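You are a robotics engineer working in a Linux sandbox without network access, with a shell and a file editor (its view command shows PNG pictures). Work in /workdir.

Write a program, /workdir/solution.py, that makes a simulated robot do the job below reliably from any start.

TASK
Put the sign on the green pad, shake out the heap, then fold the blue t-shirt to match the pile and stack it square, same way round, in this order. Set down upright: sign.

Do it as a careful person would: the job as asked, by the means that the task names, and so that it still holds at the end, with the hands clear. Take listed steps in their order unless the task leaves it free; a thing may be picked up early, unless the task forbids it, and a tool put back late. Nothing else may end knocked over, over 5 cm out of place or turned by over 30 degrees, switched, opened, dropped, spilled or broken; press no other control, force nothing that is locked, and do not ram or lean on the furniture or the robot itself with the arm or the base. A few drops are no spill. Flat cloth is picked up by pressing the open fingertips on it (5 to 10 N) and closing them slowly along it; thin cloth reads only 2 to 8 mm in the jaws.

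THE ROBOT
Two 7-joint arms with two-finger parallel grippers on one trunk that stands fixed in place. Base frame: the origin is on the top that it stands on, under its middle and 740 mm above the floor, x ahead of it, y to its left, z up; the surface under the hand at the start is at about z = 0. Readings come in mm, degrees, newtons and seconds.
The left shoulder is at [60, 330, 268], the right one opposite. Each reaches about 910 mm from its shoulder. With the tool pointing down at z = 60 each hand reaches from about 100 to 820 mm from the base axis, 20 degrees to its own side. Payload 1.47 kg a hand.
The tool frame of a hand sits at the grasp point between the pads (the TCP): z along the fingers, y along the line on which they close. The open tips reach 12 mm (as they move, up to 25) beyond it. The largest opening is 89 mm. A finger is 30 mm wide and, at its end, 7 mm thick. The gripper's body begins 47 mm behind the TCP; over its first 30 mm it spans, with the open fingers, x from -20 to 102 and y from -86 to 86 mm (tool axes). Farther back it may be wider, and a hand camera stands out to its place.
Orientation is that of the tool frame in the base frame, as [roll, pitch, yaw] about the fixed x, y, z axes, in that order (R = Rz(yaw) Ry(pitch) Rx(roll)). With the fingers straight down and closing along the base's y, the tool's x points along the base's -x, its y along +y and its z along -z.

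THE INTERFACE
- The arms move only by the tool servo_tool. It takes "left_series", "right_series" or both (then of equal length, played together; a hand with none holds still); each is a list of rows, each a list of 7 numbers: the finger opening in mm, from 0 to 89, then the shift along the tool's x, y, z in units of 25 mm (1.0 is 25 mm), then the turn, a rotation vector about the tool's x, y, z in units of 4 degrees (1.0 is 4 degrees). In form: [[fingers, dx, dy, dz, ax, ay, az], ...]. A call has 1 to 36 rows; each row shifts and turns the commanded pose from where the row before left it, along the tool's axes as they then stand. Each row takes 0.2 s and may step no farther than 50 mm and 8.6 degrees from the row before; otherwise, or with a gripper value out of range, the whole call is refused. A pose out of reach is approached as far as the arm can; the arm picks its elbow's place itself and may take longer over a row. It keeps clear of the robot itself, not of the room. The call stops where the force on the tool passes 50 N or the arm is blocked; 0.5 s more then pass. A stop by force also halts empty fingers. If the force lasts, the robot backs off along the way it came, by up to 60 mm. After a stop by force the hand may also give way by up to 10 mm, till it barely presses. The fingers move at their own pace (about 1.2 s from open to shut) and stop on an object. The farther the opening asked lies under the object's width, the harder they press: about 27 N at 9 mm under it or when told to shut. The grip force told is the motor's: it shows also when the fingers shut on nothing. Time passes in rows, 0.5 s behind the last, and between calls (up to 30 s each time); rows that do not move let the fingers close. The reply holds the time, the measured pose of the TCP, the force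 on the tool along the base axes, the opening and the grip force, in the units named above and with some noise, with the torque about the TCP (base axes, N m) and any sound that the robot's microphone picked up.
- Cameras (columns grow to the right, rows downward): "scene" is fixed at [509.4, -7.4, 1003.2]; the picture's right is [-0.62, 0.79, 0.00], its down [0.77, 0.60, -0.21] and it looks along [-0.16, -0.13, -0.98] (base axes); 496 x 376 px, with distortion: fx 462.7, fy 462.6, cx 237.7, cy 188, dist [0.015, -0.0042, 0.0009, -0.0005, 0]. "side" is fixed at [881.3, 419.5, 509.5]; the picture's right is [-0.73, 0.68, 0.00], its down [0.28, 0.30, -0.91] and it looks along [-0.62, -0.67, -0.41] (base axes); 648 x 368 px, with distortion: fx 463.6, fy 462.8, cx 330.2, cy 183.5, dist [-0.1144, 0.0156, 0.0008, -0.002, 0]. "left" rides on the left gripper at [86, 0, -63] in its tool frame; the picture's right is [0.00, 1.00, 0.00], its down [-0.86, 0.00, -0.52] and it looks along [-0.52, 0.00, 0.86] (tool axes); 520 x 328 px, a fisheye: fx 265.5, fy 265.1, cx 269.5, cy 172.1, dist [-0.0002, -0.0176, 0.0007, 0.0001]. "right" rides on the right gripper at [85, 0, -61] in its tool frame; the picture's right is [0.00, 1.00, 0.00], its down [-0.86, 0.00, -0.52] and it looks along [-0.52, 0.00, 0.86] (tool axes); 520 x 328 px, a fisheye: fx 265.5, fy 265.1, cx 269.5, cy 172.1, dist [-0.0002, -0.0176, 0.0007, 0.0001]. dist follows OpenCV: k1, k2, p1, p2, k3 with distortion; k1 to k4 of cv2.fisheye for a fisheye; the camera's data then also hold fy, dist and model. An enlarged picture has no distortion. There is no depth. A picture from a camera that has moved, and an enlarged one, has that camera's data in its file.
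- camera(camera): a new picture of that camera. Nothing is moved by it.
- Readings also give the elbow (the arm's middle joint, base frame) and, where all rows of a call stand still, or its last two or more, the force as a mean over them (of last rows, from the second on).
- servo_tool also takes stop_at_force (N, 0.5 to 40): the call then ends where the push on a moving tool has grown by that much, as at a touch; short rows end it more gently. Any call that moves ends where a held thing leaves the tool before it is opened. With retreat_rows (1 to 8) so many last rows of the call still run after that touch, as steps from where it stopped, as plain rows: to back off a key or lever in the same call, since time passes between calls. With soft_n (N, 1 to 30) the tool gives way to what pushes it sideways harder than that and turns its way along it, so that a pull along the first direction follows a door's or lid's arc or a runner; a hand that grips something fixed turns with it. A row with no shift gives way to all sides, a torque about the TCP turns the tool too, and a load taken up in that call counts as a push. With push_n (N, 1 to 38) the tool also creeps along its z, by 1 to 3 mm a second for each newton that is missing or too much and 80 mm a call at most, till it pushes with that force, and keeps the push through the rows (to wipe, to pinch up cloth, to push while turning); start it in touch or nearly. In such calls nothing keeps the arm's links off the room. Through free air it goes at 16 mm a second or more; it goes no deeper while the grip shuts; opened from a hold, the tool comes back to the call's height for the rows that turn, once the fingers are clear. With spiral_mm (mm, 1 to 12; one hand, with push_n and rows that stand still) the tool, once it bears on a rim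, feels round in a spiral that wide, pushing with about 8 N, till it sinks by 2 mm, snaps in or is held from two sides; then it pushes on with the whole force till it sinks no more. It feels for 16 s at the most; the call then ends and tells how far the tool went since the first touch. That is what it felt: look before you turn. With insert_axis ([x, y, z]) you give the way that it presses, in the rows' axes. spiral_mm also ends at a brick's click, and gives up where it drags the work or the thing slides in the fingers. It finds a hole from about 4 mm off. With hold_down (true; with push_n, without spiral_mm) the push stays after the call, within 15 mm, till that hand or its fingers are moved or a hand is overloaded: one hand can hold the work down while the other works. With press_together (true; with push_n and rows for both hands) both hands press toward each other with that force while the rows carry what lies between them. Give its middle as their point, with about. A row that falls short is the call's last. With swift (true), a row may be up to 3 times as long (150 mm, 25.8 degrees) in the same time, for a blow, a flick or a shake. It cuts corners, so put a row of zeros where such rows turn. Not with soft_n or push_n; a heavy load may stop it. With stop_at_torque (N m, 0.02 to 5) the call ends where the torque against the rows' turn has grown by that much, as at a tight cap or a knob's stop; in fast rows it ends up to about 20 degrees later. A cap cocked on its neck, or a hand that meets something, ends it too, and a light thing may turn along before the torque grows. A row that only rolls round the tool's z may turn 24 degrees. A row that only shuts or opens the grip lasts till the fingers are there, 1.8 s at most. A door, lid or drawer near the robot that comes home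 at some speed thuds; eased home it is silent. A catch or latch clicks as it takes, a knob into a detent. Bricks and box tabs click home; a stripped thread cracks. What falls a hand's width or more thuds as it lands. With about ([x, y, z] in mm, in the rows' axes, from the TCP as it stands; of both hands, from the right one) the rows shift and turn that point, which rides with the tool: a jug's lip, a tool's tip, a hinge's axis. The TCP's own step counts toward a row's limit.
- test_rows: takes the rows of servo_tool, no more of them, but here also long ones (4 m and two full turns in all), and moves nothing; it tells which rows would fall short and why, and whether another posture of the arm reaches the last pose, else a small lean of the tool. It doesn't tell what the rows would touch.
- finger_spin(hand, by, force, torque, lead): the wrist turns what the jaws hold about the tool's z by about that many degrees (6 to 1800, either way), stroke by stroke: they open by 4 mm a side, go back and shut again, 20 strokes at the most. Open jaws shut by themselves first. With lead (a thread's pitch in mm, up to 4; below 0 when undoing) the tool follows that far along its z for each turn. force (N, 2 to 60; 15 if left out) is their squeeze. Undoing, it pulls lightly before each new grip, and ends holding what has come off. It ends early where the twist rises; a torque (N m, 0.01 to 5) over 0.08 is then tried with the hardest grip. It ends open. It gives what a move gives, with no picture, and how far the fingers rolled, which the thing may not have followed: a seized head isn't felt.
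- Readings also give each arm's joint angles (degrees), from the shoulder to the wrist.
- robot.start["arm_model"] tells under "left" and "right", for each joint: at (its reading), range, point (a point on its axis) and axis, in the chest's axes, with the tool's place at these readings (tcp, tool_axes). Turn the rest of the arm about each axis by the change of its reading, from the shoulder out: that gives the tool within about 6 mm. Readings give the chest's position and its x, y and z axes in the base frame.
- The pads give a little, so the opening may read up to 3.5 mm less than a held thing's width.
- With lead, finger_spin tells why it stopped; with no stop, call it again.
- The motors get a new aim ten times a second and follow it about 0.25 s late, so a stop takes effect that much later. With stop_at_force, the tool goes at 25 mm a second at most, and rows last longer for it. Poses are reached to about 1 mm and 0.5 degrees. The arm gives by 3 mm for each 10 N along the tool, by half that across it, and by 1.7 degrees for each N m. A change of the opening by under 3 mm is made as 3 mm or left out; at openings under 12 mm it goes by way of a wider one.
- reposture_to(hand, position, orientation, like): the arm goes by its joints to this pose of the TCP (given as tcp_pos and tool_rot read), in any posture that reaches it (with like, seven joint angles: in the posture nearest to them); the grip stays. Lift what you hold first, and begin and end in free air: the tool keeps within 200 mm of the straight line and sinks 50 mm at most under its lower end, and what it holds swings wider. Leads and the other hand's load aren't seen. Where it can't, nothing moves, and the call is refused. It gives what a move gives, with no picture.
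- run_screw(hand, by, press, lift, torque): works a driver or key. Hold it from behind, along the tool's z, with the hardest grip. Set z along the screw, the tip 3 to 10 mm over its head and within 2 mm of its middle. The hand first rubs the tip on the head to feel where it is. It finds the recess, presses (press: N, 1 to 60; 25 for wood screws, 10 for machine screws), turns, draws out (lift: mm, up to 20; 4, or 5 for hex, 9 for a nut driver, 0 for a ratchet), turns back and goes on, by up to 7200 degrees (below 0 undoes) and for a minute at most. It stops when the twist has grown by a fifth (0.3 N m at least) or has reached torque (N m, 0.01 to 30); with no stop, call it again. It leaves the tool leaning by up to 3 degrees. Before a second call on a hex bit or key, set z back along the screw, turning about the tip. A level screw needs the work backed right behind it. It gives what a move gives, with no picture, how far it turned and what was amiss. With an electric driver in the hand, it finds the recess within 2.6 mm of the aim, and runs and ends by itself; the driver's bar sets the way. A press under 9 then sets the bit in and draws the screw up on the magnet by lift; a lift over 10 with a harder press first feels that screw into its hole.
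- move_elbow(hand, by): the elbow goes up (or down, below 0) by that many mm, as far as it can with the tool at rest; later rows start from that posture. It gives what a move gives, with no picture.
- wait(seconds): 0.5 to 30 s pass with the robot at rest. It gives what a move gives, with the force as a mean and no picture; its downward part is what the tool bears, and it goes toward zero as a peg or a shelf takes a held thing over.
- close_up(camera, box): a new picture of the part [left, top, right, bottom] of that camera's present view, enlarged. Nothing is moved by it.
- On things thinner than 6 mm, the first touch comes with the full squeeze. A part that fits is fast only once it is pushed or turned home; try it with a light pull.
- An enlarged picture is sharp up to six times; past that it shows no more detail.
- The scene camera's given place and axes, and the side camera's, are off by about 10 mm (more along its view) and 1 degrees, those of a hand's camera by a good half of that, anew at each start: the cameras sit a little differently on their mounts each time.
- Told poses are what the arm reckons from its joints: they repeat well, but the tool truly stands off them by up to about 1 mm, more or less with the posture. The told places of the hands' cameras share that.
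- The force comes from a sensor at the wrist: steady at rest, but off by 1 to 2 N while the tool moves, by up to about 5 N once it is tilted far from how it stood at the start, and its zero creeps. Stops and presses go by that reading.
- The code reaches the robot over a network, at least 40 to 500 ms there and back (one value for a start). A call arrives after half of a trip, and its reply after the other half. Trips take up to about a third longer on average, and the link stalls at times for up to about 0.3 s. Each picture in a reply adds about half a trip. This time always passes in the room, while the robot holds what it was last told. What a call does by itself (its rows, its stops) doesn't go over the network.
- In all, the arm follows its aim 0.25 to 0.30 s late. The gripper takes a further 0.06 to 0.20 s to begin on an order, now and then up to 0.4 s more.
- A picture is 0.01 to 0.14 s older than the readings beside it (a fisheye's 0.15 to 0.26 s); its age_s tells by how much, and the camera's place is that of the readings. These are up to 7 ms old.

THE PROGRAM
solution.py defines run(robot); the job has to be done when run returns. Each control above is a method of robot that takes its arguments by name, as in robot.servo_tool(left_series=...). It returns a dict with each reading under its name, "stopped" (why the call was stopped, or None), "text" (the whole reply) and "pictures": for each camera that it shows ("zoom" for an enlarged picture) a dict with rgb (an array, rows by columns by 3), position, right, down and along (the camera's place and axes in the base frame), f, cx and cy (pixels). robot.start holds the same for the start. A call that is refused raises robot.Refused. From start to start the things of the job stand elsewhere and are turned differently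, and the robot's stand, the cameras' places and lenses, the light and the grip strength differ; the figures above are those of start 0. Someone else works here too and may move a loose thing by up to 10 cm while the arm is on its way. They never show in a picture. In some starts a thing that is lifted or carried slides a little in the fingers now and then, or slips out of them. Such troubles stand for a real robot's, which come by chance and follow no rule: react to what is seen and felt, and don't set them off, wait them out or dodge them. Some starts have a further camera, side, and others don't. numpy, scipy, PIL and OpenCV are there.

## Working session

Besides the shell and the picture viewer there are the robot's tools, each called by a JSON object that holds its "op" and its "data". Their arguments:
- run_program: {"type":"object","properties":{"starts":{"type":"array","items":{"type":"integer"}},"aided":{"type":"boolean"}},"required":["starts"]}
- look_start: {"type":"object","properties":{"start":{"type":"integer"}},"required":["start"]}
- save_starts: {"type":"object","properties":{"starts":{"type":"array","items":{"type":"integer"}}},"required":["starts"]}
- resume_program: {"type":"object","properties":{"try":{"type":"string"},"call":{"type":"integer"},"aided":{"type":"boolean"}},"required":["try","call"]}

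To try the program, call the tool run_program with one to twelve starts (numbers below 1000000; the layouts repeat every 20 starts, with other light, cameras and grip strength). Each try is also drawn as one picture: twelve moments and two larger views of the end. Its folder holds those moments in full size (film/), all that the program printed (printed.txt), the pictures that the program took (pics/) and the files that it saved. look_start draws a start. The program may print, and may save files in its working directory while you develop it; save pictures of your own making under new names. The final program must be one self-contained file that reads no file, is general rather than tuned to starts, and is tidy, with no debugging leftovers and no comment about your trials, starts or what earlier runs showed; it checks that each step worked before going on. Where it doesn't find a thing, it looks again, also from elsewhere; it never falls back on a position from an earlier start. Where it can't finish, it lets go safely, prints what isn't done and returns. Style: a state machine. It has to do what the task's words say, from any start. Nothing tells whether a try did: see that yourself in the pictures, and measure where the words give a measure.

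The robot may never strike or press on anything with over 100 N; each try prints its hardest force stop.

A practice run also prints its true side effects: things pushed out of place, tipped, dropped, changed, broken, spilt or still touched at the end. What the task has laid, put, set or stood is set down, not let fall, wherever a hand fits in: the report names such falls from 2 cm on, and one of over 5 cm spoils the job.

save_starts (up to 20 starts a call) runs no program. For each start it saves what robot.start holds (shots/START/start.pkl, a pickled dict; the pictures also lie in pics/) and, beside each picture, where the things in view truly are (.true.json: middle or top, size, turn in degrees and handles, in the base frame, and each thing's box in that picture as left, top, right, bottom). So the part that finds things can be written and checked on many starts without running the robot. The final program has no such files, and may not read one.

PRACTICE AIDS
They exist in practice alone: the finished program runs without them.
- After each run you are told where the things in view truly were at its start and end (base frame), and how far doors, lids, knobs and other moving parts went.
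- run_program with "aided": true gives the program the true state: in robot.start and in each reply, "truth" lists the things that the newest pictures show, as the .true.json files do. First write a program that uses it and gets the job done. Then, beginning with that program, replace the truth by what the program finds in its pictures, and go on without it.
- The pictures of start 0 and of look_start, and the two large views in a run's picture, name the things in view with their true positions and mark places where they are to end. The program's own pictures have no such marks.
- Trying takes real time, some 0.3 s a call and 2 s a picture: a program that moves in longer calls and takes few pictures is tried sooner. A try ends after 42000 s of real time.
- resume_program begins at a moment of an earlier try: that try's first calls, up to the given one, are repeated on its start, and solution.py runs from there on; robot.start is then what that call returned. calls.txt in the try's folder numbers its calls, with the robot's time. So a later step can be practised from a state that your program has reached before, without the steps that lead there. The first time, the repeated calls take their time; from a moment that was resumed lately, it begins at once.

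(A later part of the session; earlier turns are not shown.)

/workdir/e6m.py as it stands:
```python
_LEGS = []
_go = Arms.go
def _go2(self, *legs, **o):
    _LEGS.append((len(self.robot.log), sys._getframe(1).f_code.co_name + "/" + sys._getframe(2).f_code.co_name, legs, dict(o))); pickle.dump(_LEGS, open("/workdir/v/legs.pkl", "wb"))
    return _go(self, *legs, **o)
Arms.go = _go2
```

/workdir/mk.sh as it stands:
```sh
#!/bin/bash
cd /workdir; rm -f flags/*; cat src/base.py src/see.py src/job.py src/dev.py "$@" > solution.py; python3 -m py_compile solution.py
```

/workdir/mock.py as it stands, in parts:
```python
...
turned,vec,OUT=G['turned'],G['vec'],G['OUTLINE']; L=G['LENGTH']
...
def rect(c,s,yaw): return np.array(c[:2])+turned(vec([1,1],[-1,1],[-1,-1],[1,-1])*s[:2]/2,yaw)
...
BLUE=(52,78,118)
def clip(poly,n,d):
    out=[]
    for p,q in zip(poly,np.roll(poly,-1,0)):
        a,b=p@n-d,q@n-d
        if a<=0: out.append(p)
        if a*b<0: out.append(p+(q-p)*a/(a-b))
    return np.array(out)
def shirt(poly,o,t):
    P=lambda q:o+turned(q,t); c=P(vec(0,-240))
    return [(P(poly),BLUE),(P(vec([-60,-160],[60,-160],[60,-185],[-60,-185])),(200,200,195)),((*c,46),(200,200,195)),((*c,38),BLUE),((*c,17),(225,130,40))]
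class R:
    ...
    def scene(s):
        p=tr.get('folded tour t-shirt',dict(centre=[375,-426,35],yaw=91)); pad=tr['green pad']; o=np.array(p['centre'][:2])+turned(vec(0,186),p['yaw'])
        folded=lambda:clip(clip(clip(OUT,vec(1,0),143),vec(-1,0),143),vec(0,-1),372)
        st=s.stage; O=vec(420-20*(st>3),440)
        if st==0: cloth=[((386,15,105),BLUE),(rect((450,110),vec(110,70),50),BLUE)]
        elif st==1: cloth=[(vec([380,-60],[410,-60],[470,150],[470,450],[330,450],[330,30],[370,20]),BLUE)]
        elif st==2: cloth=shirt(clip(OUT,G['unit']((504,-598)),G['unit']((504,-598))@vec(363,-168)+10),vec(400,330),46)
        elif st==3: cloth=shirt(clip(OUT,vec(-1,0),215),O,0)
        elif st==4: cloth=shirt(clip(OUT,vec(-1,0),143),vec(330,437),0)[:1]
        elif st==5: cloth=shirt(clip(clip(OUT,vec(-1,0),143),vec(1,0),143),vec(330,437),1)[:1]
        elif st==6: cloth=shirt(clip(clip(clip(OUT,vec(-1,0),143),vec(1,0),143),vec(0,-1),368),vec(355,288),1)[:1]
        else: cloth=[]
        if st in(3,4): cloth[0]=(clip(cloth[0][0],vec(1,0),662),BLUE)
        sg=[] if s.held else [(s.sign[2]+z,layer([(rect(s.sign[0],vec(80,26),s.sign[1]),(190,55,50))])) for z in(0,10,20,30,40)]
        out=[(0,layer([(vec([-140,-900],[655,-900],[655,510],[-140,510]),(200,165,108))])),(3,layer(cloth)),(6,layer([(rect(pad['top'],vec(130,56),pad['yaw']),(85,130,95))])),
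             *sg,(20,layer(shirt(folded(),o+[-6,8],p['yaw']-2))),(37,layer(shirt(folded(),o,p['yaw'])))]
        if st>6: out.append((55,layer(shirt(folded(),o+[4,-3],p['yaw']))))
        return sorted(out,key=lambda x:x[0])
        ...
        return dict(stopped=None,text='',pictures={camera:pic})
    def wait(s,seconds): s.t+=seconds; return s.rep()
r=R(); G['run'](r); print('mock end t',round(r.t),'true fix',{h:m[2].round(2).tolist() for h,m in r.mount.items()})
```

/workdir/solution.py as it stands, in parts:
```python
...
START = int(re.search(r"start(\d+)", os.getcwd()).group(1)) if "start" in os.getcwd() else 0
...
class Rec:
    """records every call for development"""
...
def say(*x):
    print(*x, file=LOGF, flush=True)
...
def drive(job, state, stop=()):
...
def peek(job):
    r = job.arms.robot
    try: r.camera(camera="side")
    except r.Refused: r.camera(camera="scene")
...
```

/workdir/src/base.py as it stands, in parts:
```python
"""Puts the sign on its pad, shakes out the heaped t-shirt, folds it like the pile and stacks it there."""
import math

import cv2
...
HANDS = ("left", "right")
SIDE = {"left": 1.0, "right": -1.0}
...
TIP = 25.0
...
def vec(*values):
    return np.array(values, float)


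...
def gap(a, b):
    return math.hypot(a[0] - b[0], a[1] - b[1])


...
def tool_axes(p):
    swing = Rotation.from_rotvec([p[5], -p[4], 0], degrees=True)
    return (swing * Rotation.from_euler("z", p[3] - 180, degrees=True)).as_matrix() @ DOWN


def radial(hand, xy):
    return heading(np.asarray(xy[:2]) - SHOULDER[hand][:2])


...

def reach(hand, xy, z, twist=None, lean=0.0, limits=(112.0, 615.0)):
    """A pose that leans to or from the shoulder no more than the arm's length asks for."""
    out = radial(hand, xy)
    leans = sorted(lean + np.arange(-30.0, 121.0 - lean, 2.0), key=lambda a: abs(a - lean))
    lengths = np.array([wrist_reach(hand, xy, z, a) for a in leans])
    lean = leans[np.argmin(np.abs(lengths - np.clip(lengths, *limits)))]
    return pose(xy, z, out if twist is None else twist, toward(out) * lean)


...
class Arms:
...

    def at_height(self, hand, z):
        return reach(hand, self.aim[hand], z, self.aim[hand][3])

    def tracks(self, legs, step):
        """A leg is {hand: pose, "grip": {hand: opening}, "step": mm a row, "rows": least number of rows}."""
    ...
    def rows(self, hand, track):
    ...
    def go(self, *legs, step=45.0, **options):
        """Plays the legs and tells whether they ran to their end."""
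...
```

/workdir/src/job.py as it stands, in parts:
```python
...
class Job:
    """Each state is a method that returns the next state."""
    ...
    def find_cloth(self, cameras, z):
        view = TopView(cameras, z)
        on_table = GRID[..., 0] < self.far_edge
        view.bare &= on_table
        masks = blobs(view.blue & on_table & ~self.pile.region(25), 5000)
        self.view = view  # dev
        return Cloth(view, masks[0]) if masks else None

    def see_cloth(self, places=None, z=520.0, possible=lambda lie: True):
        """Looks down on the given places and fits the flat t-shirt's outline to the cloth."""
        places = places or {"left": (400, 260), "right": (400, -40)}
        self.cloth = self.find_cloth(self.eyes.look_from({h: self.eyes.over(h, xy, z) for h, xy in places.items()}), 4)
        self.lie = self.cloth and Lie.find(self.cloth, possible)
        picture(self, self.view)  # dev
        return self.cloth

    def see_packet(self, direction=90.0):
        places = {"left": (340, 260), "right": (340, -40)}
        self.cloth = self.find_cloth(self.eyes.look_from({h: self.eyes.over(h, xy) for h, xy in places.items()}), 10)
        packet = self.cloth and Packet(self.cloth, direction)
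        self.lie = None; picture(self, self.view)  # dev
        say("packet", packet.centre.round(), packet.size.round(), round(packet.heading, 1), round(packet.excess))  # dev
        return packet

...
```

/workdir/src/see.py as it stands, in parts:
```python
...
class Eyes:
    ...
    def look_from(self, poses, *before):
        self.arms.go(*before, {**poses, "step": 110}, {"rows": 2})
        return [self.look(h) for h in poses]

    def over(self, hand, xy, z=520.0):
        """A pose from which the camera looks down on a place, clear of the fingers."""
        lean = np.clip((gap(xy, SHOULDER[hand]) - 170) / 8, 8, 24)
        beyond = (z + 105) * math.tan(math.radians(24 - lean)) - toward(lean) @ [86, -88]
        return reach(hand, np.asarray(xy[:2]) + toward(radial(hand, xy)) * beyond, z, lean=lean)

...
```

```bash
cd /workdir; sed -i 's/limits=(112.0, 615.0)/limits=(140.0, 615.0)/' src/base.py
python3 - <<'E'
s=open('mock.py').read()
a=s.index("        elif st==6:"); b=s.index("        else: cloth=[]")
s=s[:a]+"""        elif st==6: cloth=shirt(clip(clip(OUT,vec(-1,0),143),vec(1,0),143),vec(352,262),-1)[:1]
        elif st==7 and s.w['left']==0: cloth=[(rect((352,85),vec(286,300),-1),BLUE)]
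        elif st==7: cloth=shirt(clip(clip(clip(OUT,vec(-1,0),143),vec(1,0),143),vec(0,-1),364),vec(350,-140),179)
"""+s[b:]
s=s.replace("if st>6: out.append","if st>7: out.append").replace("vec(330,437),1)","vec(356,437),-1)")
open('mock.py','w').write(s)
E
cat > e6.py <<'E'
V = dict(line=(150, 94), width=284, inset=20, take=(70, 27), h0=(19, 17), sweep0=55, corner=20, collar=262, skew=20, h1=28, sweep1=30,
         jaw2=48, length=364, allow=18, lift=(300, 400), h2=26, pace=35, open2=40, sweep2=90, h3=16, lean2=15,
         jaw=56, depth=100, twists=(180, 180), taut=0, in1=25, touch=15, lean=22, pitch=0, pull=5, height=16, open=36, out=45, rise=0)
V.update({4: dict(),
          8: dict(h0=(17, 11), sweep2=65, h3=20, lean2=0, lean=40, height=18, pitch=20),
          12: dict(h0=(22, 20), take=(70, 32), pace=45, sweep2=100, h3=12, jaw=64, depth=106, lean=10, height=14, open=44),
          7: dict(jaw2=56, h3=22, lean2=30, lean=55, height=20, open=26, rise=4, pitch=15, in1=45),
          16: dict(take=(70, 22), lift=(325, 410), sweep2=80, open2=24, h3=14, pitch=25, out=35, taut=6, twists=(0, 180)),
          11: dict(jaw2=44, sweep2=90, h3=18, lean2=0, lean=30, height=12, out=55, in1=35, touch=25)}.get(START, {}))
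@guarded
def run(robot):
    robot = Rec(robot, 9000)
    job = Job(robot); say(V)
    drive(job, job.survey)
E
./mk.sh e6.py e6m.py; for s in 4 7 16 8; do python3 mock.py $s 2>&1 | tail -3 | cut -c1-200; cp v/legs.pkl v/legs$s.pkl; done; sed -n '/== study 2/,$p' /tmp/m/start4/log.txt | cut -c1-210
```

```text
mock end t 224 true fix {'left': [-0.29, -0.08, 0.75, 2.64, -6.57, -0.02], 'right': [-0.28, 0.07, -0.72, 0.97, 0.94, 6.3]}
mock end t 225 true fix {'left': [0.0, 0.13, -0.12, -3.56, -1.82, -3.97], 'right': [0.03, 0.6, -0.22, -2.48, 1.96, 1.43]}
mock end t 223 true fix {'left': [-0.27, 0.28, 0.47, 4.12, 7.27, -1.54], 'right': [0.24, -0.16, -0.64, -2.82, 0.54, -3.66]}
mock end t 224 true fix {'left': [-0.78, -0.6, -0.61, -1.41, -9.25, -0.76], 'right': [-0.43, 0.4, 0.43, 5.57, 3.07, -0.21]}
== study 2
 #60 _go2 real 9 t=113.0  | l [374, 265, 520, -12, 22, -4] F[-0.1, -0.2, 0.0] w36.0 | r [367, -68, 520, 40, 18, 16] F[0.0, 0.0, -0.1] w36.0
   #62 cloth area 288432 ink 6188 lie [418. 439.] turn 1.9 score 1324 stray 0 up True neck 1.00 hem 1.00 seam 0.72 cov 1.000
== turn_over 1
grabs {'left': (array([570., 378.]), array([150., -65.]), -88), 'right': (array([ 557., -212.]), array([ 118., -655.]), 92)}
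 #63 _go2 real 10 t=116.1  | l [570, 378, 4, -88, 0, 0] F[-0.1, -0.2, 0.0] w40.0 | r [557, -212, 4, 92, 0, 0] F[0.0, 0.0, -0.1] w40.0
 #64 _go2 real 10 t=119.8  | l [570, 378, 4, -88, 0, 0] F[-0.1, -0.2, 0.0] w4.0 | r [557, -212, 4, 92, 0, 0] F[0.0, 0.0, -0.1] w4.0
 #65 _go2 real 10 t=127.9  | l [236, 391, 24, -90, -7, -3] F[-0.1, -0.2, 0.0] w4.0 | r [236, -214, 24, 90, -3, -3] F[0.0, 0.0, -0.1] w4.0
 #66 _go2 real 10 t=129.0  | l [204, 388, 16, -90, -11, -4] F[-0.1, -0.2, 0.0] w4.0 | r [204, -211, 16, 90, -5, -4] F[0.0, 0.0, -0.1] w4.0
 #67 _go2 real 10 t=130.9  | l [204, 388, 106, -90, -2, -1] F[-0.1, -0.2, 0.0] w36.0 | r [204, -211, 106, 90, 0, 0] F[0.0, 0.0, -0.1] w36.0
== fold_side 1
 #68 _go2 real 10 t=133.2  | l [376, 261, 520, -12, 19, -4] F[-0.1, -0.2, 0.0] w36.0 | r [348, -69, 520, 42, 18, 16] F[0.0, 0.0, -0.1] w36.0
   #70 cloth area 260068 ink 0 lie [330. 437.] turn -0.0 score 1392 stray 0 up False neck 1.00 hem 0.88 seam 0.17 cov 1.000
near [-143.0, -143.0, -143.0, -143.0, -143.0, -143.0, -143.0, -143.0, -143.0, -143.0, -143.0, -143.0, -143.0]
grabs {'left': (array([622., 293.]), array([ 292., -144.])), 'right': (array([ 544., -214.]), array([ 214., -651.]))} [143. 143.] [141. 141.]
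 #71 _go2 real 12 t=136.3  | l [622, 293, 4, -90, 0, 0] F[-0.1, -0.2, 0.0] w40.0 | r [544, -214, 4, 90, 0, 0] F[0.0, 0.0, -0.1] w40.0
 #72 _go2 real 12 t=140.0  | l [622, 293, 4, -90, 0, 0] F[-0.1, -0.2, 0.0] w4.0 | r [544, -214, 4, 90, 0, 0] F[0.0, 0.0, -0.1] w4.0
 #73 _go2 real 12 t=143.1  | l [390, 293, 23, -90, 0, 0] F[-0.1, -0.2, 0.0] w4.0 | r [425, -214, 21, 90, 0, 0] F[0.0, 0.0, -0.1] w4.0
 #74 _go2 real 12 t=145.8  | l [335, 293, 107, -90, 0, 0] F[-0.1, -0.2, 0.0] w36.0 | r [370, -214, 105, 90, 0, 0] F[0.0, 0.0, -0.1] w36.0
== pull_strip 1
 #75 _go2 real 12 t=148.1  | l [379, 250, 520, -14, 14, -4] F[-0.1, -0.2, 0.0] w36.0 | r [310, -71, 520, 46, 17, 17] F[0.0, 0.0, -0.1] w36.0
   #77 cloth area 185420 ink 0
packet [350. 101.] [668. 284.] 88.8 2
corners [[-321.0, -122.0], [-322.0, 121.0]]
 #78 _go2 real 13 t=151.6  | l [466, -222, 8, -11, 0, 0] F[-0.1, -0.2, 0.0] w40.0 | r [223, -219, 8, -1, 0, 0] F[0.0, 0.0, -0.1] w40.0
 #79 _go2 real 13 t=155.3  | l [466, -222, 8, -11, 0, 0] F[-0.1, -0.2, 0.0] w4.0 | r [223, -219, 8, -1, 0, 0] F[0.0, 0.0, -0.1] w4.0
 #80 _go2 real 13 t=158.2  | l [486, -378, 74, -11, 18, -29] F[-0.1, -0.2, 0.0] w4.0 | r [239, -373, 74, -1, -2, 0] F[0.0, 0.0, -0.1] w4.0
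 #82 _go2 real 13 t=160.9  | l [485, -408, 164, -11, 22, -38] F[-0.1, -0.2, 0.0] w36.0 | r [238, -403, 164, -1, 0, 0] F[0.0, 0.0, -0.1] w36.0
== fold_collar 1
 #83 _go2 real 13 t=163.6  | l [379, 250, 520, -14, 14, -4] F[-0.1, -0.2, 0.0] w36.0 | r [310, -71, 520, 46, 17, 17] F[0.0, 0.0, -0.1] w36.0
   #85 cloth area 140020 ink 0
packet [347.   8.] [507. 284.] 88.9 6
corners [[207.0, 121.0], [207.0, -122.0]]
 #86 _go2 real 14 t=166.9  | l [230, 217, 8, -1, 0, 0] F[-0.1, -0.2, 0.0] w48.0 | r [473, 213, 8, 9, 0, 0] F[0.0, 0.0, -0.1] w48.0
 #87 _go2 real 14 t=171.0  | l [230, 217, 8, -1, 0, 0] F[-0.1, -0.2, 0.0] w4.0 | r [473, 213, 8, 9, 0, 0] F[0.0, 0.0, -0.1] w4.0
 #88 _go2 real 14 t=174.3  | l [230, 302, 400, -1, 0, 0] F[-0.1, -0.2, 0.0] w4.0 | r [477, 298, 400, 9, 20, 30] F[0.0, 0.0, -0.1] w4.0
 #90 _go2 real 14 t=176.2  | l [229, 267, 320, -1, 0, 0] F[-0.1, -0.2, 0.0] w4.0 | r [476, 263, 320, 9, 14, 20] F[0.0, 0.0, -0.1] w4.0
   #92 cloth area 85572 ink 0
held 71 hem [[436.0, -65.0], [407.0, -62.0], [377.0, -63.0], [346.0, -63.0], [317.0, -62.0], [287.0, -61.0], [257.0, -60.0]]
 #94 _go2 real 15 t=178.7  | l [227, 141, 224, -1, 0, 0] F[-0.1, -0.2, 0.0] w4.0 | r [474, 136, 224, 9, 0, 0] F[0.0, 0.0, -0.1] w4.0
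 #96 _go2 real 15 t=181.6  | l [223, -38, 26, -1, 0, 0] F[-0.1, -0.2, 0.0] w4.0 | r [470, -42, 26, 9, 0, 0] F[0.0, 0.0, -0.1] w4.0
 #98 _go2 real 15 t=184.7  | l [222, -128, 106, -1, 0, 0] F[-0.1, -0.2, 0.0] w40.0 | r [469, -132, 106, 9, 0, 0] F[0.0, 0.0, -0.1] w40.0
== stack 1
 #99 _go2 real 15 t=187.2  | l [379, 250, 520, -14, 14, -4] F[-0.1, -0.2, 0.0] w40.0 | r [310, -71, 520, 46, 17, 17] F[0.0, 0.0, -0.1] w40.0
   #101 cloth area 99072 ink 6184
packet [353.  43.] [363. 284.] -91.2 2
 #103 _go2 real 16 t=189.9  | r [425, -388, 430, -9, 24, -4] F[0.0, 0.0, -0.1] w40.0
pad [ 589. -336.] [129.  47.] -87.8 pile [ 378. -417.] [379. 291.] 1.6
edges [[82.0, -142.0], [82.0, 141.0]]
 #105 _go2 real 16 t=193.0  | l [235, -37, 10, 89, 0, 0] F[-0.1, -0.2, 0.0] w56.0 | r [468, -42, 10, 89, 0, 0] F[0.0, 0.0, -0.1] w56.0
 #106 _go2 real 16 t=197.5  | l [235, -37, 10, 89, 0, 0] F[-0.1, -0.2, 0.0] w4.0 | r [468, -42, 10, 89, 0, 0] F[0.0, 0.0, -0.1] w4.0
 #107 _go2 real 16 t=200.6  | l [236, 53, 369, 89, 10, 0] F[-0.1, -0.2, 0.0] w4.0 | r [470, 48, 369, 89, -6, 4] F[0.0, 0.0, -0.1] w4.0
 #109 _go2 real 16 t=205.9  | l [541, -296, 334, 2, 12, -39] F[-0.1, -0.2, 0.0] w4.0 | r [547, -529, 334, 2, -1, 25] F[0.0, 0.0, -0.1] w4.0
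 #111 _go2 real 16 t=209.6  | l [288, -303, 91, 2, 1, -22] F[-0.1, -0.2, 0.0] w4.0 | r [294, -536, 91, 2, -1, 22] F[0.0, 0.0, -0.1] w4.0
 #113 _go2 real 16 t=211.3  | l [293, -303, 62, 2, 1, -22] F[-0.1, -0.2, 0.0] w4.0 | r [299, -536, 62, 2, -1, 22] F[0.0, 0.0, -0.1] w4.0
 #115 _go2 real 16 t=214.2  | l [291, -244, 142, 2, 1, -22] F[-0.1, -0.2, 0.0] w36.0 | r [301, -594, 142, 2, -1, 22] F[0.0, 0.0, -0.1] w36.0
== check_stack 1
 #116 _go2 real 16 t=216.3  | l [330, -100, 300, -120, 0, 0] F[-0.1, -0.2, 0.0] w36.0
 #117 _go2 real 16 t=218.6  | l [330, 200, 400, -20, 0, 0] F[-0.1, -0.2, 0.0] w36.0 | r [370, -422, 500, -16, 17, -5] F[0.0, 0.0, -0.1] w36.0
stack [ 3. -3.] [372. 287.] 0.4 4
 #121 _go2 real 17 t=221.5  | r [369, -118, 150, 0, 6, -73] F[0.0, 0.0, -0.1] w36.0
 #123 _go2 real 17 t=223.8  | r [485, -406, 330, -10, 24, -4] F[0.0, 0.0, -0.1] w36.0
```

```bash
cd /workdir; cat > e7.py <<'E'
V = {}
@guarded
def run(robot):
    robot = Rec(robot, 700)
    job = Job(robot); a = job.arms
    job.pile = None
    a.go({"left": reach("left", (340, 200), 450, 0, 10), "right": reach("right", (340, -380), 450, 0, 10), "step": 100})
    for n, nm, legs, o in pickle.load(open(f"/workdir/v/legs{START}.pkl", "rb")):
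        if n < 63 or n > 115 or "push_n" in o: continue
        o.pop("stop_at_force", None)
        for leg in legs:
            hs = [h for h in HANDS if h in leg]
            if not hs: continue
            true = leg
            leg = {k: (v.copy() if k in HANDS else v) for k, v in leg.items()}
            near = any(gap(leg[h], (380, 30)) < 240 or gap(leg[h], (520, -170)) < 170 for h in hs) or n < 80
            for h in hs:
                leg[h][2] = max(leg[h][2], 175 if near else 60)
            a.go(leg, **o)
            if n >= 78:
                say("      n", n, nm.split("/")[1], {h: true[h].round().astype(int).tolist() for h in hs}, [np.round(a.last[h + "_joint angles"]).astype(int).tolist() for h in HANDS])
                if any(leg[h][2] != true[h][2] for h in hs):
                    t = a.tracks([true], 45)
                    say("      TEST", robot.test_rows(**{h + "_series": a.rows(h, x) for h, x in t.items()})["text"][:260].replace("\n", " "))
        if n in (80, 88, 96, 98, 105, 109, 113): peek(job)
E
./mk.sh e7.py
```

```text
(no output)
```

{"op": "run_program", "data": {"starts": [4,7,16]}}

```text
start 4: the program ran to its end; ended at 111 s after 90 calls; force stops 0; side effects: none; picture: runs/020_start4/film.png
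truly, at the start (base frame, mm): sign middle [597.0, -136.0, 20.0], turned 98.0 degrees; green pad top [585.0, -336.0, 6.0], turned 91.0 degrees; blue tour t-shirt middle [386.0, 15.0, 41.0], its own corners (two of the hem, then the upper outer ends) [[481.0, 28.0, 9.0], [378.0, -7.0, 1.0], [472.0, 122.0, 8.0], [461.0, -49.0, 1.0]], the middle of its top edge [280.0, 49.0, 4.0], 12% lying open; folded tour t-shirt middle [376.0, -417.0, 35.0], turned 92.0 degrees; folded tour t-shirt middle [370.0, -411.0, 15.0], turned 90.0 degrees; shirt board middle [411.0, -411.0, 3.0], turned 91.0 degrees; patch plug middle [352.0, -616.0, 11.0], turned 90.0 degrees; patch plug middle [352.0, -656.0, 11.0], turned 90.0 degrees; patch plug middle [352.0, -688.0, 11.0], turned 90.0 degrees; patch lead middle [253.0, -637.0, 7.0]
truly, at the end (base frame, mm): sign middle [597.0, -136.0, 20.0], turned 98.0 degrees; green pad top [585.0, -336.0, 6.0], turned 91.0 degrees; blue tour t-shirt middle [386.0, 15.0, 41.0], its own corners (two of the hem, then the upper outer ends) [[481.0, 28.0, 9.0], [378.0, -7.0, 1.0], [472.0, 122.0, 8.0], [461.0, -49.0, 1.0]], the middle of its top edge [280.0, 49.0, 4.0], 12% lying open; patch plug middle [352.0, -616.0, 11.0], turned 90.0 degrees; patch plug middle [352.0, -656.0, 11.0], turned 90.0 degrees; patch lead middle [253.0, -637.0, 7.0]; patch plug middle [352.0, -688.0, 11.0], turned 90.0 degrees; patch lead tray middle [288.0, -708.0, 5.0], turned 90.0 degrees; patch lead middle [253.0, -709.0, 7.0]; patch plug middle [352.0, -728.0, 11.0], turned 90.0 degrees; patch plug middle [352.0, -760.0, 11.0], turned 90.0 degrees; power plug middle [133.0, -616.0, 9.0], turned 90.0 degrees; folded tour t-shirt middle [376.0, -417.0, 35.0],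 turned 92.0 degrees; patch lead middle [253.0, -781.0, 7.0]; power plug middle [133.0, -688.0, 9.0], turned 90.0 degrees; folded tour t-shirt middle [370.0, -411.0, 15.0], turned 90.0 degrees

start 7: the program ran to its end; ended at 112 s after 90 calls; force stops 0; side effects: none; picture: runs/020_start7/film.png
truly, at the start (base frame, mm): sign middle [600.0, -174.0, 20.0], turned 115.0 degrees; green pad top [590.0, -345.0, 6.0], turned 89.0 degrees; blue tour t-shirt middle [374.0, 45.0, 41.0], its own corners (two of the hem, then the upper outer ends) [[279.0, 32.0, 9.0], [382.0, 67.0, 1.0], [288.0, -62.0, 8.0], [299.0, 109.0, 1.0]], the middle of its top edge [480.0, 11.0, 4.0], 12% lying open; folded tour t-shirt middle [380.0, -420.0, 35.0], turned 91.0 degrees; folded tour t-shirt middle [374.0, -412.0, 15.0], turned 88.0 degrees; shirt board middle [414.0, -415.0, 3.0], turned 89.0 degrees; patch plug middle [352.0, -616.0, 11.0], turned 90.0 degrees
truly, at the end (base frame, mm): sign middle [600.0, -174.0, 20.0], turned 115.0 degrees; green pad top [590.0, -345.0, 6.0], turned 89.0 degrees; blue tour t-shirt middle [374.0, 45.0, 41.0], its own corners (two of the hem, then the upper outer ends) [[279.0, 32.0, 9.0], [382.0, 67.0, 1.0], [288.0, -62.0, 8.0], [299.0, 109.0, 1.0]], the middle of its top edge [480.0, 11.0, 4.0], 12% lying open; patch plug middle [352.0, -616.0, 11.0], turned 90.0 degrees; patch plug middle [352.0, -656.0, 11.0], turned 90.0 degrees; patch lead middle [253.0, -636.0, 7.0]; patch plug middle [352.0, -688.0, 11.0], turned 90.0 degrees; patch lead tray middle [288.0, -708.0, 5.0], turned 90.0 degrees; patch lead middle [253.0, -708.0, 7.0]; patch plug middle [352.0, -728.0, 11.0], turned 90.0 degrees; patch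 plug middle [352.0, -760.0, 11.0], turned 90.0 degrees; power plug middle [133.0, -616.0, 9.0], turned 90.0 degrees; power plug middle [133.0, -656.0, 9.0], turned 90.0 degrees; patch lead middle [253.0, -780.0, 7.0]; power plug middle [133.0, -688.0, 9.0], turned 90.0 degrees; patch plug middle [352.0, -800.0, 11.0], turned 90.0 degrees

start 16: the program ran to its end; ended at 122 s after 90 calls; force stops 0; side effects: none; picture: runs/020_start16/film.png
truly, at the start (base frame, mm): sign middle [590.0, -192.0, 20.0], turned 89.0 degrees; green pad top [585.0, -348.0, 6.0], turned 90.0 degrees; blue tour t-shirt middle [374.0, 45.0, 41.0], its own corners (two of the hem, then the upper outer ends) [[279.0, 32.0, 9.0], [382.0, 67.0, 1.0], [288.0, -62.0, 8.0], [299.0, 109.0, 1.0]], the middle of its top edge [480.0, 11.0, 4.0], 12% lying open; folded tour t-shirt middle [375.0, -426.0, 35.0], turned 91.0 degrees; folded tour t-shirt middle [369.0, -418.0, 15.0], turned 89.0 degrees; shirt board middle [410.0, -420.0, 3.0], turned 90.0 degrees
truly, at the end (base frame, mm): sign middle [590.0, -192.0, 20.0], turned 89.0 degrees; green pad top [585.0, -348.0, 6.0], turned 90.0 degrees; blue tour t-shirt middle [374.0, 45.0, 41.0], its own corners (two of the hem, then the upper outer ends) [[279.0, 32.0, 9.0], [382.0, 67.0, 1.0], [288.0, -62.0, 8.0], [299.0, 109.0, 1.0]], the middle of its top edge [480.0, 11.0, 4.0], 12% lying open; patch plug middle [352.0, -616.0, 11.0], turned 90.0 degrees; patch plug middle [352.0, -656.0, 11.0], turned 90.0 degrees; patch lead middle [253.0, -636.0, 7.0]; patch plug middle [352.0, -688.0, 11.0], turned 90.0 degrees; patch lead tray middle [288.0, -708.0, 5.0], turned 90.0 degrees; patch lead middle [253.0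, -708.0, 7.0]; patch plug middle [352.0, -728.0, 11.0], turned 90.0 degrees; patch plug middle [352.0, -760.0, 11.0], turned 90.0 degrees; power plug middle [133.0, -616.0, 9.0], turned 90.0 degrees; folded tour t-shirt middle [375.0, -426.0, 35.0], turned 91.0 degrees; power plug middle [133.0, -656.0, 9.0], turned 90.0 degrees; folded tour t-shirt middle [369.0, -418.0, 15.0], turned 89.0 degrees; patch lead middle [253.0, -780.0, 7.0]
```

```bash
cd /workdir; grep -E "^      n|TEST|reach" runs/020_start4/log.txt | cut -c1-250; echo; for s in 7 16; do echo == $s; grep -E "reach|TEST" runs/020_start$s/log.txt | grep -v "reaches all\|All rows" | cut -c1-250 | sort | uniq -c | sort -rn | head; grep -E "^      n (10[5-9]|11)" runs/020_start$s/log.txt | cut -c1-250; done
```

```text
      n 78 pull_strip {'left': [466, -222, 104, -11, 1, -2], 'right': [223, -219, 104, -1, 0, 0]} [[-99, -63, 110, 50, 58, 91, 23], [-9, -72, 32, 163, 31, 87, 2]]
      TEST every row is in reach
      n 78 pull_strip {'left': [466, -222, 8, -11, 0, 0], 'right': [223, -219, 8, -1, 0, 0]} [[-104, -64, 112, 43, 58, 95, 25], [-8, -72, 32, 163, 31, 87, 2]]
      TEST every row is in reach
      n 80 pull_strip {'left': [468, -223, 60, -11, 0, 0], 'right': [221, -218, 60, -1, -2, -1]} [[-105, -65, 112, 42, 58, 95, 26], [-9, -70, 34, 162, 30, 88, 2]]
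      TEST every row is in reach
      n 80 pull_strip {'left': [471, -249, 106, -11, 3, -5], 'right': [224, -244, 106, -1, 0, 0]} [[-101, -64, 111, 47, 60, 88, 25], [-10, -73, 28, 165, 27, 87, -1]]
      TEST every row is in reach
      n 80 pull_strip {'left': [484, -361, 106, -11, 16, -26], 'right': [237, -356, 106, -1, 0, 0]} [[-92, -72, 115, 58, 75, 52, 20], [-22, -66, 16, 177, 16, 69, -20]]
      n 80 pull_strip {'left': [486, -378, 74, -11, 18, -29], 'right': [239, -373, 74, -1, -2, 0]} [[-92, -76, 118, 57, 79, 45, 18], [-25, -56, 16, 179, 15, 59, -23]]
      n 82 pull_strip {'left': [485, -381, 74, -11, 18, -29], 'right': [239, -376, 74, -1, -2, 0]} [[-93, -77, 117, 56, 79, 45, 19], [-25, -56, 15, 179, 15, 58, -24]]
      n 82 pull_strip {'left': [485, -408, 74, -11, 18, -29], 'right': [238, -403, 74, -1, -2, 0]} [[-100, -82, 116, 40, 76, 48, 28], [-32, -52, 13, 178, 12, 56, -30]]
      n 82 pull_strip {'left': [485, -408, 164, -11, 22, -38], 'right': [238, -403, 164, -1, 0, 0]} [[-90, -71, 116, 57, 82, 40, 16], [-33, -63, 9, 167, 8, 76, -30]]
      n 83 see_packet {'left': [379, 250, 520, -14, 14, -4], 'right': [310, -71, 520, 46, 17, 17]} [[-37, -34, 25, 92, 22, 105, -21], [-14, -42, 26, 100, 31, 96, -27]]
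      n 86 fold_collar {'left': [230, 217, 104, -1, 0, 0], 'right': [473, 213, 104, 9, 1, 2]} [[-22, -78, 39, 161, 39, 93, -11], [-101, -58, 121, 54, 47, 86, 26]]
      TEST every row is in reach
      n 86 fold_collar {'left': [230, 217, 8, -1, 0, 0], 'right': [473, 213, 8, 9, 0, 0]} [[-22, -78, 39, 161, 39, 93, -11], [-105, -60, 122, 47, 47, 90, 28]]
      TEST every row is in reach
      n 88 fold_collar {'left': [229, 227, 80, -1, 0, 0], 'right': [476, 223, 80, 9, 1, 2]} [[-22, -79, 38, 162, 37, 94, -12], [-105, -60, 122, 47, 48, 89, 28]]
      TEST every row is in reach
      n 88 fold_collar {'left': [230, 302, 400, -1, 0, 0], 'right': [477, 298, 400, 9, 20, 30]} [[-32, -57, 14, 123, 13, 113, -20], [-90, -44, 113, 58, 52, 65, 28]]
      n 90 fold_collar {'left': [229, 267, 320, -1, 0, 0], 'right': [476, 263, 320, 9, 14, 20]} [[-30, -67, 21, 138, 20, 106, -17], [-90, -46, 114, 61, 50, 72, 26]]
      n 94 fold_collar {'left': [229, 265, 287, -1, 0, 0], 'right': [476, 260, 287, 9, 12, 16]} [[-29, -70, 23, 145, 22, 103, -16], [-93, -49, 115, 59, 50, 75, 26]]
      n 94 fold_collar {'left': [227, 141, 224, -1, 0, 0], 'right': [474, 136, 224, 9, 0, 0]} [[-24, -76, 43, 146, 43, 101, -3], [-94, -48, 114, 68, 42, 88, 19]]
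      n 96 fold_collar {'left': [225, 39, 131, -1, 0, 0], 'right': [472, 35, 131, 9, 0, 0]} [[-16, -61, 60, 141, 50, 85, 16], [-81, -38, 107, 98, 38, 73, 8]]
      TEST every row is in reach
 #58 run real 218 t=77.6  left hand out of reach, approached as far as the arm can: row 1 (row 1: the arm would meet the other arm; short by 23.0 mm and 0.0 degrees) | l [224, 34, 176, -1, 0, 0] F[0.0, 0.0, 0.0] w48.0 | r [470, 6, 175, 9, 0, 0] F[0.0
      n 96 fold_collar {'left': [224, -18, 59, -1, 0, 0], 'right': [471, -23, 59, 9, 0, 0]} [[-17, -61, 61, 140, 50, 84, 16], [-79, -36, 104, 104, 37, 71, 5]]
      TEST every row is in reach
 #60 run real 223 t=79.0  left hand out of reach, approached as far as the arm can: row 2 (row 2: the arm would meet the other arm; short by 13.0 mm and 0.0 degrees) | l [224, -1, 175, -1, 0, 0] F[0.0, 0.2, 0.0] w48.0 | r [470, -26, 176, 9, 0, 0] F[-
      n 96 fold_collar {'left': [223, -38, 26, -1, 0, 0], 'right': [470, -42, 26, 9, 0, 0]} [[-20, -58, 65, 135, 51, 83, 20], [-76, -33, 100, 108, 35, 70, 3]]
      TEST every row is in reach
 #63 run real 230 t=80.5  left hand out of reach, approached as far as the arm can: row 2 (row 2: the arm would meet the other arm; short by 15.0 mm and 2.0 degrees) | l [224, -13, 175, -1, 0, -1] F[0.2, 0.1, 0.2] w48.0 | r [470, -43, 174, 9, 0, -3] 
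      n 98 fold_collar {'left': [223, -47, 16, -1, 0, -4], 'right': [470, -51, 16, 9, 0, -4]} [[-20, -59, 66, 134, 53, 83, 20], [-76, -32, 100, 109, 31, 70, 4]]
      TEST every row is in reach
 #65 run real 236 t=81.7  left hand out of reach, approached as far as the arm can: row 2 (row 2: the arm would meet the other arm; short by 17.0 mm and 2.0 degrees) | l [223, -32, 175, -1, 0, -3] F[0.0, 0.1, -0.1] w48.0 | r [470, -73, 175, 9, 0, -7]
      n 98 fold_collar {'left': [222, -128, 16, -1, 0, -15], 'right': [469, -132, 16, 9, 0, -15]} [[-21, -58, 68, 133, 55, 82, 21], [-75, -33, 97, 110, 28, 71, 4]]
      TEST every row is in reach
 #67 run real 242 t=83.6  left hand out of reach, approached as far as the arm can: row 1 (row 1: the arm would meet the other arm; short by 19.0 mm and 1.0 degrees) | l [223, -44, 175, -1, 0, -3] F[0.1, -0.1, 0.0] w48.0 | r [469, -93, 174, 9, 0, -5]
      n 98 fold_collar {'left': [222, -128, 106, -1, 0, 0], 'right': [469, -132, 106, 9, 0, 0]} [[-23, -57, 70, 130, 55, 81, 22], [-72, -30, 93, 115, 28, 68, 1]]
      TEST every row is in reach
      n 99 see_packet {'left': [379, 250, 520, -14, 14, -4], 'right': [310, -71, 520, 46, 17, 17]} [[-28, -33, 21, 94, 18, 103, -17], [-19, -43, 27, 99, 34, 98, -30]]
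      n 103 look_at_pile {'right': [425, -388, 430, -9, 24, -4]} [[-28, -33, 21, 94, 18, 103, -17], [-42, -42, 18, 121, 20, 77, -18]]
      n 105 stack {'left': [235, -37, 106, 89, 0, 0], 'right': [468, -42, 106, 89, 0, 0]} [[-28, -62, 70, 127, 57, 87, 109], [-20, 13, 59, 113, -12, 61, -44]]
      TEST every row is in reach
      n 105 stack {'left': [235, -37, 10, 89, 0, 0], 'right': [468, -42, 10, 89, 0, 0]} [[-28, -62, 70, 128, 57, 87, 109], [-20, 13, 58, 113, -12, 61, -44]]
      TEST every row is in reach
      n 107 stack {'left': [235, -37, 70, 89, 0, 0], 'right': [468, -42, 70, 89, 0, 0]} [[-28, -62, 70, 128, 57, 87, 109], [-20, 13, 58, 113, -12, 61, -44]]
      TEST every row is in reach
      n 107 stack {'left': [236, 53, 369, 89, 10, 0], 'right': [470, 48, 369, 89, -6, 4]} [[-21, -61, 41, 118, 36, 102, 105], [5, 30, 56, 61, -17, 100, -35]]
      n 109 stack {'left': [303, -134, 379, 36, 12, -16], 'right': [442, -321, 379, 36, -12, 16]} [[-30, -39, 65, 101, 42, 78, 71], [-43, -5, 31, 93, 17, 107, -46]]
      n 109 stack {'left': [486, -297, 369, 2, 9, -37], 'right': [492, -530, 369, 2, -1, 25]} [[-97, -43, 119, 60, 64, 68, 31], [-57, 17, 26, 72, 14, 107, -30]]
      n 109 stack {'left': [541, -296, 334, 2, 12, -39], 'right': [547, -529, 334, 2, -1, 25]} [[-102, -48, 121, 59, 70, 62, 24], [-51, 26, 26, 65, 11, 103, -26]]
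      n 111 stack {'left': [541, -296, 289, 2, 9, -36], 'right': [547, -529, 289, 2, -1, 25]} [[-103, -51, 122, 59, 70, 63, 25], [-52, 24, 26, 75, 12, 95, -29]]
      n 111 stack {'left': [363, -301, 131, 2, 1, -22], 'right': [369, -534, 131, 2, -1, 22]} [[-78, -50, 122, 85, 64, 57, 30], [-62, 0, 18, 130, 17, 68, -54]]
      n 111 stack {'left': [288, -303, 91, 2, 1, -22], 'right': [294, -536, 91, 2, -1, 22]} [[-67, -49, 122, 95, 68, 49, 31], [-65, -5, 14, 142, 17, 62, -63]]
      n 113 stack {'left': [293, -303, 62, 2, 1, -22], 'right': [299, -536, 62, 2, -1, 22]} [[-69, -52, 124, 94, 71, 48, 28], [-64, 0, 14, 143, 17, 56, -63]]
      n 115 drive {'left': [291, -258, 62, 2, 1, -22], 'right': [301, -581, 62, 2, -1, 22]} [[-65, -46, 124, 106, 71, 44, 23], [-66, 6, 11, 135, 14, 58, -65]]
      n 115 drive {'left': [291, -244, 142, 2, 1, -22], 'right': [301, -594, 142, 2, -1, 22]} [[-58, -38, 113, 107, 62, 49, 29], [-66, -1, 10, 128, 13, 72, -63]]

== 7
     16       TEST every row is in reach
      n 105 stack {'left': [235, -37, 106, 89, 0, 0], 'right': [468, -41, 106, 89, 0, 0]} [[-28, -62, 70, 128, 57, 88, 109], [28, 7, 7, 113, -1, 60, -53]]
      n 105 stack {'left': [235, -37, 10, 89, 0, 0], 'right': [468, -41, 10, 89, 0, 0]} [[-28, -62, 70, 128, 57, 88, 108], [29, 7, 7, 113, -1, 60, -53]]
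      n 107 stack {'left': [235, -37, 70, 89, 0, 0], 'right': [468, -41, 70, 89, 0, 0]} [[-28, -62, 70, 128, 57, 88, 108], [28, 7, 7, 113, -1, 60, -53]]
      n 107 stack {'left': [237, 53, 369, 89, 10, 0], 'right': [469, 49, 369, 89, -6, 4]} [[-22, -62, 41, 118, 36, 102, 105], [32, 22, 11, 61, 3, 98, -46]]
      n 109 stack {'left': [311, -137, 379, 36, 12, -16], 'right': [447, -325, 379, 36, -12, 16]} [[-31, -38, 67, 100, 41, 77, 70], [4, -4, -13, 92, 14, 106, -42]]
      n 109 stack {'left': [491, -303, 369, 0, 0, -45], 'right': [493, -536, 369, 0, 0, 45]} [[-102, -43, 123, 60, 74, 70, 25], [-28, 30, -28, 59, 46, 127, -40]]
      n 109 stack {'left': [546, -303, 334, 0, 3, -48], 'right': [548, -535, 334, 0, 3, 43]} [[-109, -49, 126, 57, 81, 66, 19], [-26, 34, -27, 58, 49, 119, -40]]
      n 111 stack {'left': [546, -303, 289, 0, 0, -45], 'right': [548, -535, 289, 0, 0, 45]} [[-111, -52, 127, 56, 81, 68, 18], [-25, 38, -29, 59, 49, 119, -42]]
      n 111 stack {'left': [368, -304, 131, 0, -15, -55], 'right': [370, -537, 131, 0, -15, 55]} [[-94, -41, 138, 99, 103, 59, -11], [-23, 37, -33, 94, 32, 112, -66]]
      n 111 stack {'left': [293, -305, 91, 0, -15, -55], 'right': [295, -537, 91, 0, -15, 55]} [[-87, -38, 142, 109, 111, 52, -19], [-25, 34, -36, 108, 27, 104, -74]]
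      n 113 stack {'left': [298, -305, 66, 0, -7, -55], 'right': [300, -537, 66, 0, -8, 55]} [[-84, -40, 143, 110, 119, 46, -27], [-27, 34, -35, 111, 31, 99, -79]]
      n 115 drive {'left': [298, -260, 70, 0, -7, -55], 'right': [300, -582, 70, 0, -8, 55]} [[-83, -34, 140, 118, 119, 48, -32], [-32, 40, -34, 100, 30, 104, -80]]
      n 115 drive {'left': [298, -246, 151, 0, -7, -55], 'right': [300, -596, 151, 0, -8, 55]} [[-80, -20, 137, 122, 106, 41, -24], [-33, 34, -36, 95, 28, 114, -77]]
== 16
     16       TEST every row is in reach
      n 105 stack {'left': [235, -35, 106, -91, 0, 0], 'right': [468, -40, 106, 89, 0, 0]} [[-1, -22, 60, 132, 22, 61, -45], [15, 8, 21, 113, -3, 60, -51]]
      n 105 stack {'left': [235, -35, 10, -91, 0, 0], 'right': [468, -40, 10, 89, 0, 0]} [[-1, -22, 60, 132, 22, 61, -45], [15, 8, 21, 113, -3, 60, -51]]
      n 107 stack {'left': [232, -35, 70, -91, 0, 0], 'right': [471, -40, 70, 89, 0, 0]} [[0, -23, 60, 133, 23, 61, -45], [15, 8, 21, 112, -4, 60, -51]]
      n 107 stack {'left': [234, 55, 368, -91, 10, 0], 'right': [473, 50, 368, 89, -4, 6]} [[9, -44, 33, 121, 17, 90, -54], [22, 21, 25, 65, -2, 95, -44]]
      n 109 stack {'left': [304, -140, 378, -144, 12, -16], 'right': [444, -334, 378, 36, -12, 16]} [[13, -10, 46, 103, 6, 65, -86], [-9, -4, -2, 92, 14, 106, -44]]
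      n 109 stack {'left': [486, -306, 368, -180, 9, -38], 'right': [488, -545, 368, 0, 0, 25]} [[23, 38, 48, 65, -18, 49, -118], [-26, 16, -16, 70, 24, 110, -38]]
      n 109 stack {'left': [541, -306, 333, -180, 12, -41], 'right': [543, -545, 333, 0, 0, 25]} [[22, 44, 46, 63, -20, 42, -122], [-26, 25, -15, 63, 26, 107, -36]]
      n 111 stack {'left': [541, -306, 288, -180, 10, -38], 'right': [543, -545, 288, 0, 0, 25]} [[23, 47, 45, 63, -20, 43, -122], [-24, 23, -15, 74, 26, 99, -38]]
      n 111 stack {'left': [364, -307, 131, -180, -25, -22], 'right': [366, -546, 131, 0, -25, 22]} [[27, 59, 50, 64, -9, 63, -120], [-21, 17, -18, 108, 6, 88, -42]]
      n 111 stack {'left': [289, -308, 91, -180, -25, -22], 'right': [291, -547, 91, 0, -25, 22]} [[25, 55, 51, 83, -9, 48, -116], [-23, 11, -20, 125, 2, 78, -46]]
      n 113 stack {'left': [294, -307, 62, -180, -12, -22], 'right': [296, -547, 62, 0, -13, 22]} [[30, 49, 44, 92, -16, 36, -109], [-26, 7, -22, 133, 8, 66, -53]]
      n 115 drive {'left': [294, -272, 62, -180, -12, -22], 'right': [296, -582, 62, 0, -13, 22]} [[24, 45, 46, 101, -16, 33, -110], [-28, 12, -23, 128, 9, 67, -57]]
      n 115 drive {'left': [294, -262, 142, -180, -12, -22], 'right': [296, -592, 142, 0, -13, 22]} [[18, 36, 53, 101, -11, 41, -111], [-28, 5, -24, 121, 5, 80, -54]]
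```

```bash
cd /workdir; python3 - <<'E'
s=open('src/base.py').read()
a='''    def at_height(self, hand, z):'''
s=s.replace(a,'''    def unwind(self, hand):
        """Brings an elbow that has swung aside back over its arm; the hand ends where it is."""
        aim, r = self.aim[hand], tool_axes(self.aim[hand])
        out = -SIDE[hand] * radial(hand, aim)
        if abs(self.last[hand + "_joint angles"][0] - out - 20) > 35:
            with contextlib.suppress(self.robot.Refused):
                self.last = self.robot.reposture_to(
                    hand=hand, position=(aim[:3] - TIP * r[:, 2]).tolist(),
                    orientation=Rotation.from_matrix(r).as_euler("xyz", degrees=True).tolist(),
                    like=[out + 15, -35, -8, 100, -8, 95, SIDE[hand] * aim[3] + out])
            say("   unwind", hand, self.last["text"][:80].replace("\\n", " "), np.round(self.last[hand + "_joint angles"]).tolist())  # dev

'''+a).replace("import math\n","import contextlib\nimport math\n")
open('src/base.py','w').write(s)
s=open('src/job.py').read()
a='''    def see_cloth(self, places=None'''
s=s.replace(a,'''    def look_down(self, places, z):
        cameras = self.eyes.look_from({h: self.eyes.over(h, xy, z) for h, xy in places.items()})
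        for h in places:
            self.arms.unwind(h)
        return cameras

'''+a)
s=s.replace('''self.find_cloth(self.eyes.look_from({h: self.eyes.over(h, xy, z) for h, xy in places.items()}), 4)''','''self.find_cloth(self.look_down(places, z), 4)''')
s=s.replace('''        places = {"left": (340, 260), "right": (340, -40)}
        self.cloth = self.find_cloth(self.eyes.look_from({h: self.eyes.over(h, xy) for h, xy in places.items()}), 10)''','''        self.cloth = self.find_cloth(self.look_down({"left": (340, 260), "right": (340, -40)}, 520), 10)''')
open('src/job.py','w').write(s)
s=open('mock.py').read()
s=s.replace("    def wait(s,seconds)","    def reposture_to(s,**k): raise ValueError\n    def wait(s,seconds)")
open('mock.py','w').write(s)
s=open('e7.py').read()
s=s.replace("        if n in (80, 88","        if 'look_from' in nm and len(legs[0]) == 3:\n            for h in HANDS: a.unwind(h)\n        if n in (80, 88")
open('e7.py','w').write(s)
E
./mk.sh e6.py; python3 mock.py 4 | cut -c1-100; ./mk.sh e7.py
```

```text
mock end t 224 true fix {'left': [-0.29, -0.08, 0.75, 2.64, -6.57, -0.02], 'right': [-0.28, 0.07, -0
```

{"op": "run_program", "data": {"starts": [4,8]}}

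```text
start 4: the program ran to its end; ended at 121 s after 92 calls; force stops 0; side effects: none; picture: runs/021_start4/film.png
truly, at the start (base frame, mm): sign middle [597.0, -136.0, 20.0], turned 98.0 degrees; green pad top [585.0, -336.0, 6.0], turned 91.0 degrees; blue tour t-shirt middle [386.0, 15.0, 41.0], its own corners (two of the hem, then the upper outer ends) [[481.0, 28.0, 9.0], [378.0, -7.0, 1.0], [472.0, 122.0, 8.0], [461.0, -49.0, 1.0]], the middle of its top edge [280.0, 49.0, 4.0], 12% lying open; folded tour t-shirt middle [376.0, -417.0, 35.0], turned 92.0 degrees; folded tour t-shirt middle [370.0, -411.0, 15.0], turned 90.0 degrees; shirt board middle [411.0, -411.0, 3.0], turned 91.0 degrees; patch plug middle [352.0, -616.0, 11.0], turned 90.0 degrees; patch plug middle [352.0, -656.0, 11.0], turned 90.0 degrees; patch plug middle [352.0, -688.0, 11.0], turned 90.0 degrees; patch lead middle [253.0, -637.0, 7.0]
truly, at the end (base frame, mm): sign middle [597.0, -136.0, 20.0], turned 98.0 degrees; green pad top [585.0, -336.0, 6.0], turned 91.0 degrees; blue tour t-shirt middle [386.0, 15.0, 41.0], its own corners (two of the hem, then the upper outer ends) [[481.0, 28.0, 9.0], [378.0, -7.0, 1.0], [472.0, 122.0, 8.0], [461.0, -49.0, 1.0]], the middle of its top edge [280.0, 49.0, 4.0], 12% lying open; patch plug middle [352.0, -616.0, 11.0], turned 90.0 degrees; patch plug middle [352.0, -656.0, 11.0], turned 90.0 degrees; patch lead middle [253.0, -637.0, 7.0]; patch plug middle [352.0, -688.0, 11.0], turned 90.0 degrees; patch lead tray middle [288.0, -708.0, 5.0], turned 90.0 degrees; patch lead middle [253.0, -709.0, 7.0]; patch plug middle [352.0, -728.0, 11.0], turned 90.0 degrees; patch plug middle [352.0, -760.0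, 11.0], turned 90.0 degrees; power plug middle [133.0, -616.0, 9.0], turned 90.0 degrees; folded tour t-shirt middle [376.0, -417.0, 35.0], turned 92.0 degrees; patch lead middle [253.0, -781.0, 7.0]; power plug middle [133.0, -688.0, 9.0], turned 90.0 degrees; folded tour t-shirt middle [370.0, -411.0, 15.0], turned 90.0 degrees

start 8: the program ran to its end; ended at 104 s after 93 calls; force stops 0; side effects: none; picture: runs/021_start8/film.png
truly, at the start (base frame, mm): sign middle [564.0, -157.0, 20.0], turned 75.0 degrees; green pad top [597.0, -350.0, 6.0], turned 87.0 degrees; blue tour t-shirt middle [386.0, 15.0, 41.0], its own corners (two of the hem, then the upper outer ends) [[481.0, 28.0, 9.0], [378.0, -7.0, 1.0], [472.0, 122.0, 8.0], [461.0, -49.0, 1.0]], the middle of its top edge [280.0, 50.0, 4.0], 12% lying open; folded tour t-shirt middle [384.0, -418.0, 35.0], turned 89.0 degrees; folded tour t-shirt middle [378.0, -408.0, 15.0], turned 86.0 degrees; shirt board middle [419.0, -414.0, 3.0], turned 87.0 degrees; patch plug middle [352.0, -616.0, 11.0], turned 90.0 degrees; patch plug middle [352.0, -656.0, 11.0], turned 90.0 degrees; patch plug middle [352.0, -688.0, 11.0], turned 90.0 degrees; patch lead middle [253.0, -636.0, 7.0]; patch plug middle [352.0, -728.0, 11.0], turned 90.0 degrees
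truly, at the end (base frame, mm): sign middle [564.0, -157.0, 20.0], turned 75.0 degrees; green pad top [597.0, -350.0, 6.0], turned 87.0 degrees; blue tour t-shirt middle [386.0, 15.0, 41.0], its own corners (two of the hem, then the upper outer ends) [[481.0, 28.0, 9.0], [378.0, -7.0, 1.0], [472.0, 122.0, 8.0], [461.0, -49.0, 1.0]], the middle of its top edge [280.0, 50.0, 4.0], 12% lying open; patch plug middle [352.0, -616.0, 11.0], turned 90.0 degrees; patch plug middle [352.0, -656.0, 11.0], turned 90.0 degrees; patch lead middle [253.0, -636.0, 7.0]; patch plug middle [352.0, -688.0, 11.0], turned 90.0 degrees; patch lead tray middle [288.0, -708.0, 5.0], turned 90.0 degrees; patch lead middle [253.0, -708.0, 7.0]; patch plug middle [352.0, -728.0, 11.0], turned 90.0 degrees; patch plug middle [352.0, -760.0, 11.0], turned 90.0 degrees; power plug middle [133.0, -616.0, 9.0], turned 90.0 degrees; power plug middle [133.0, -656.0, 9.0], turned 90.0 degrees; patch lead middle [253.0, -780.0, 7.0]; folded tour t-shirt middle [384.0, -418.0, 35.0], turned 89.0 degrees; power plug middle [133.0, -688.0, 9.0], turned 90.0 degrees
```

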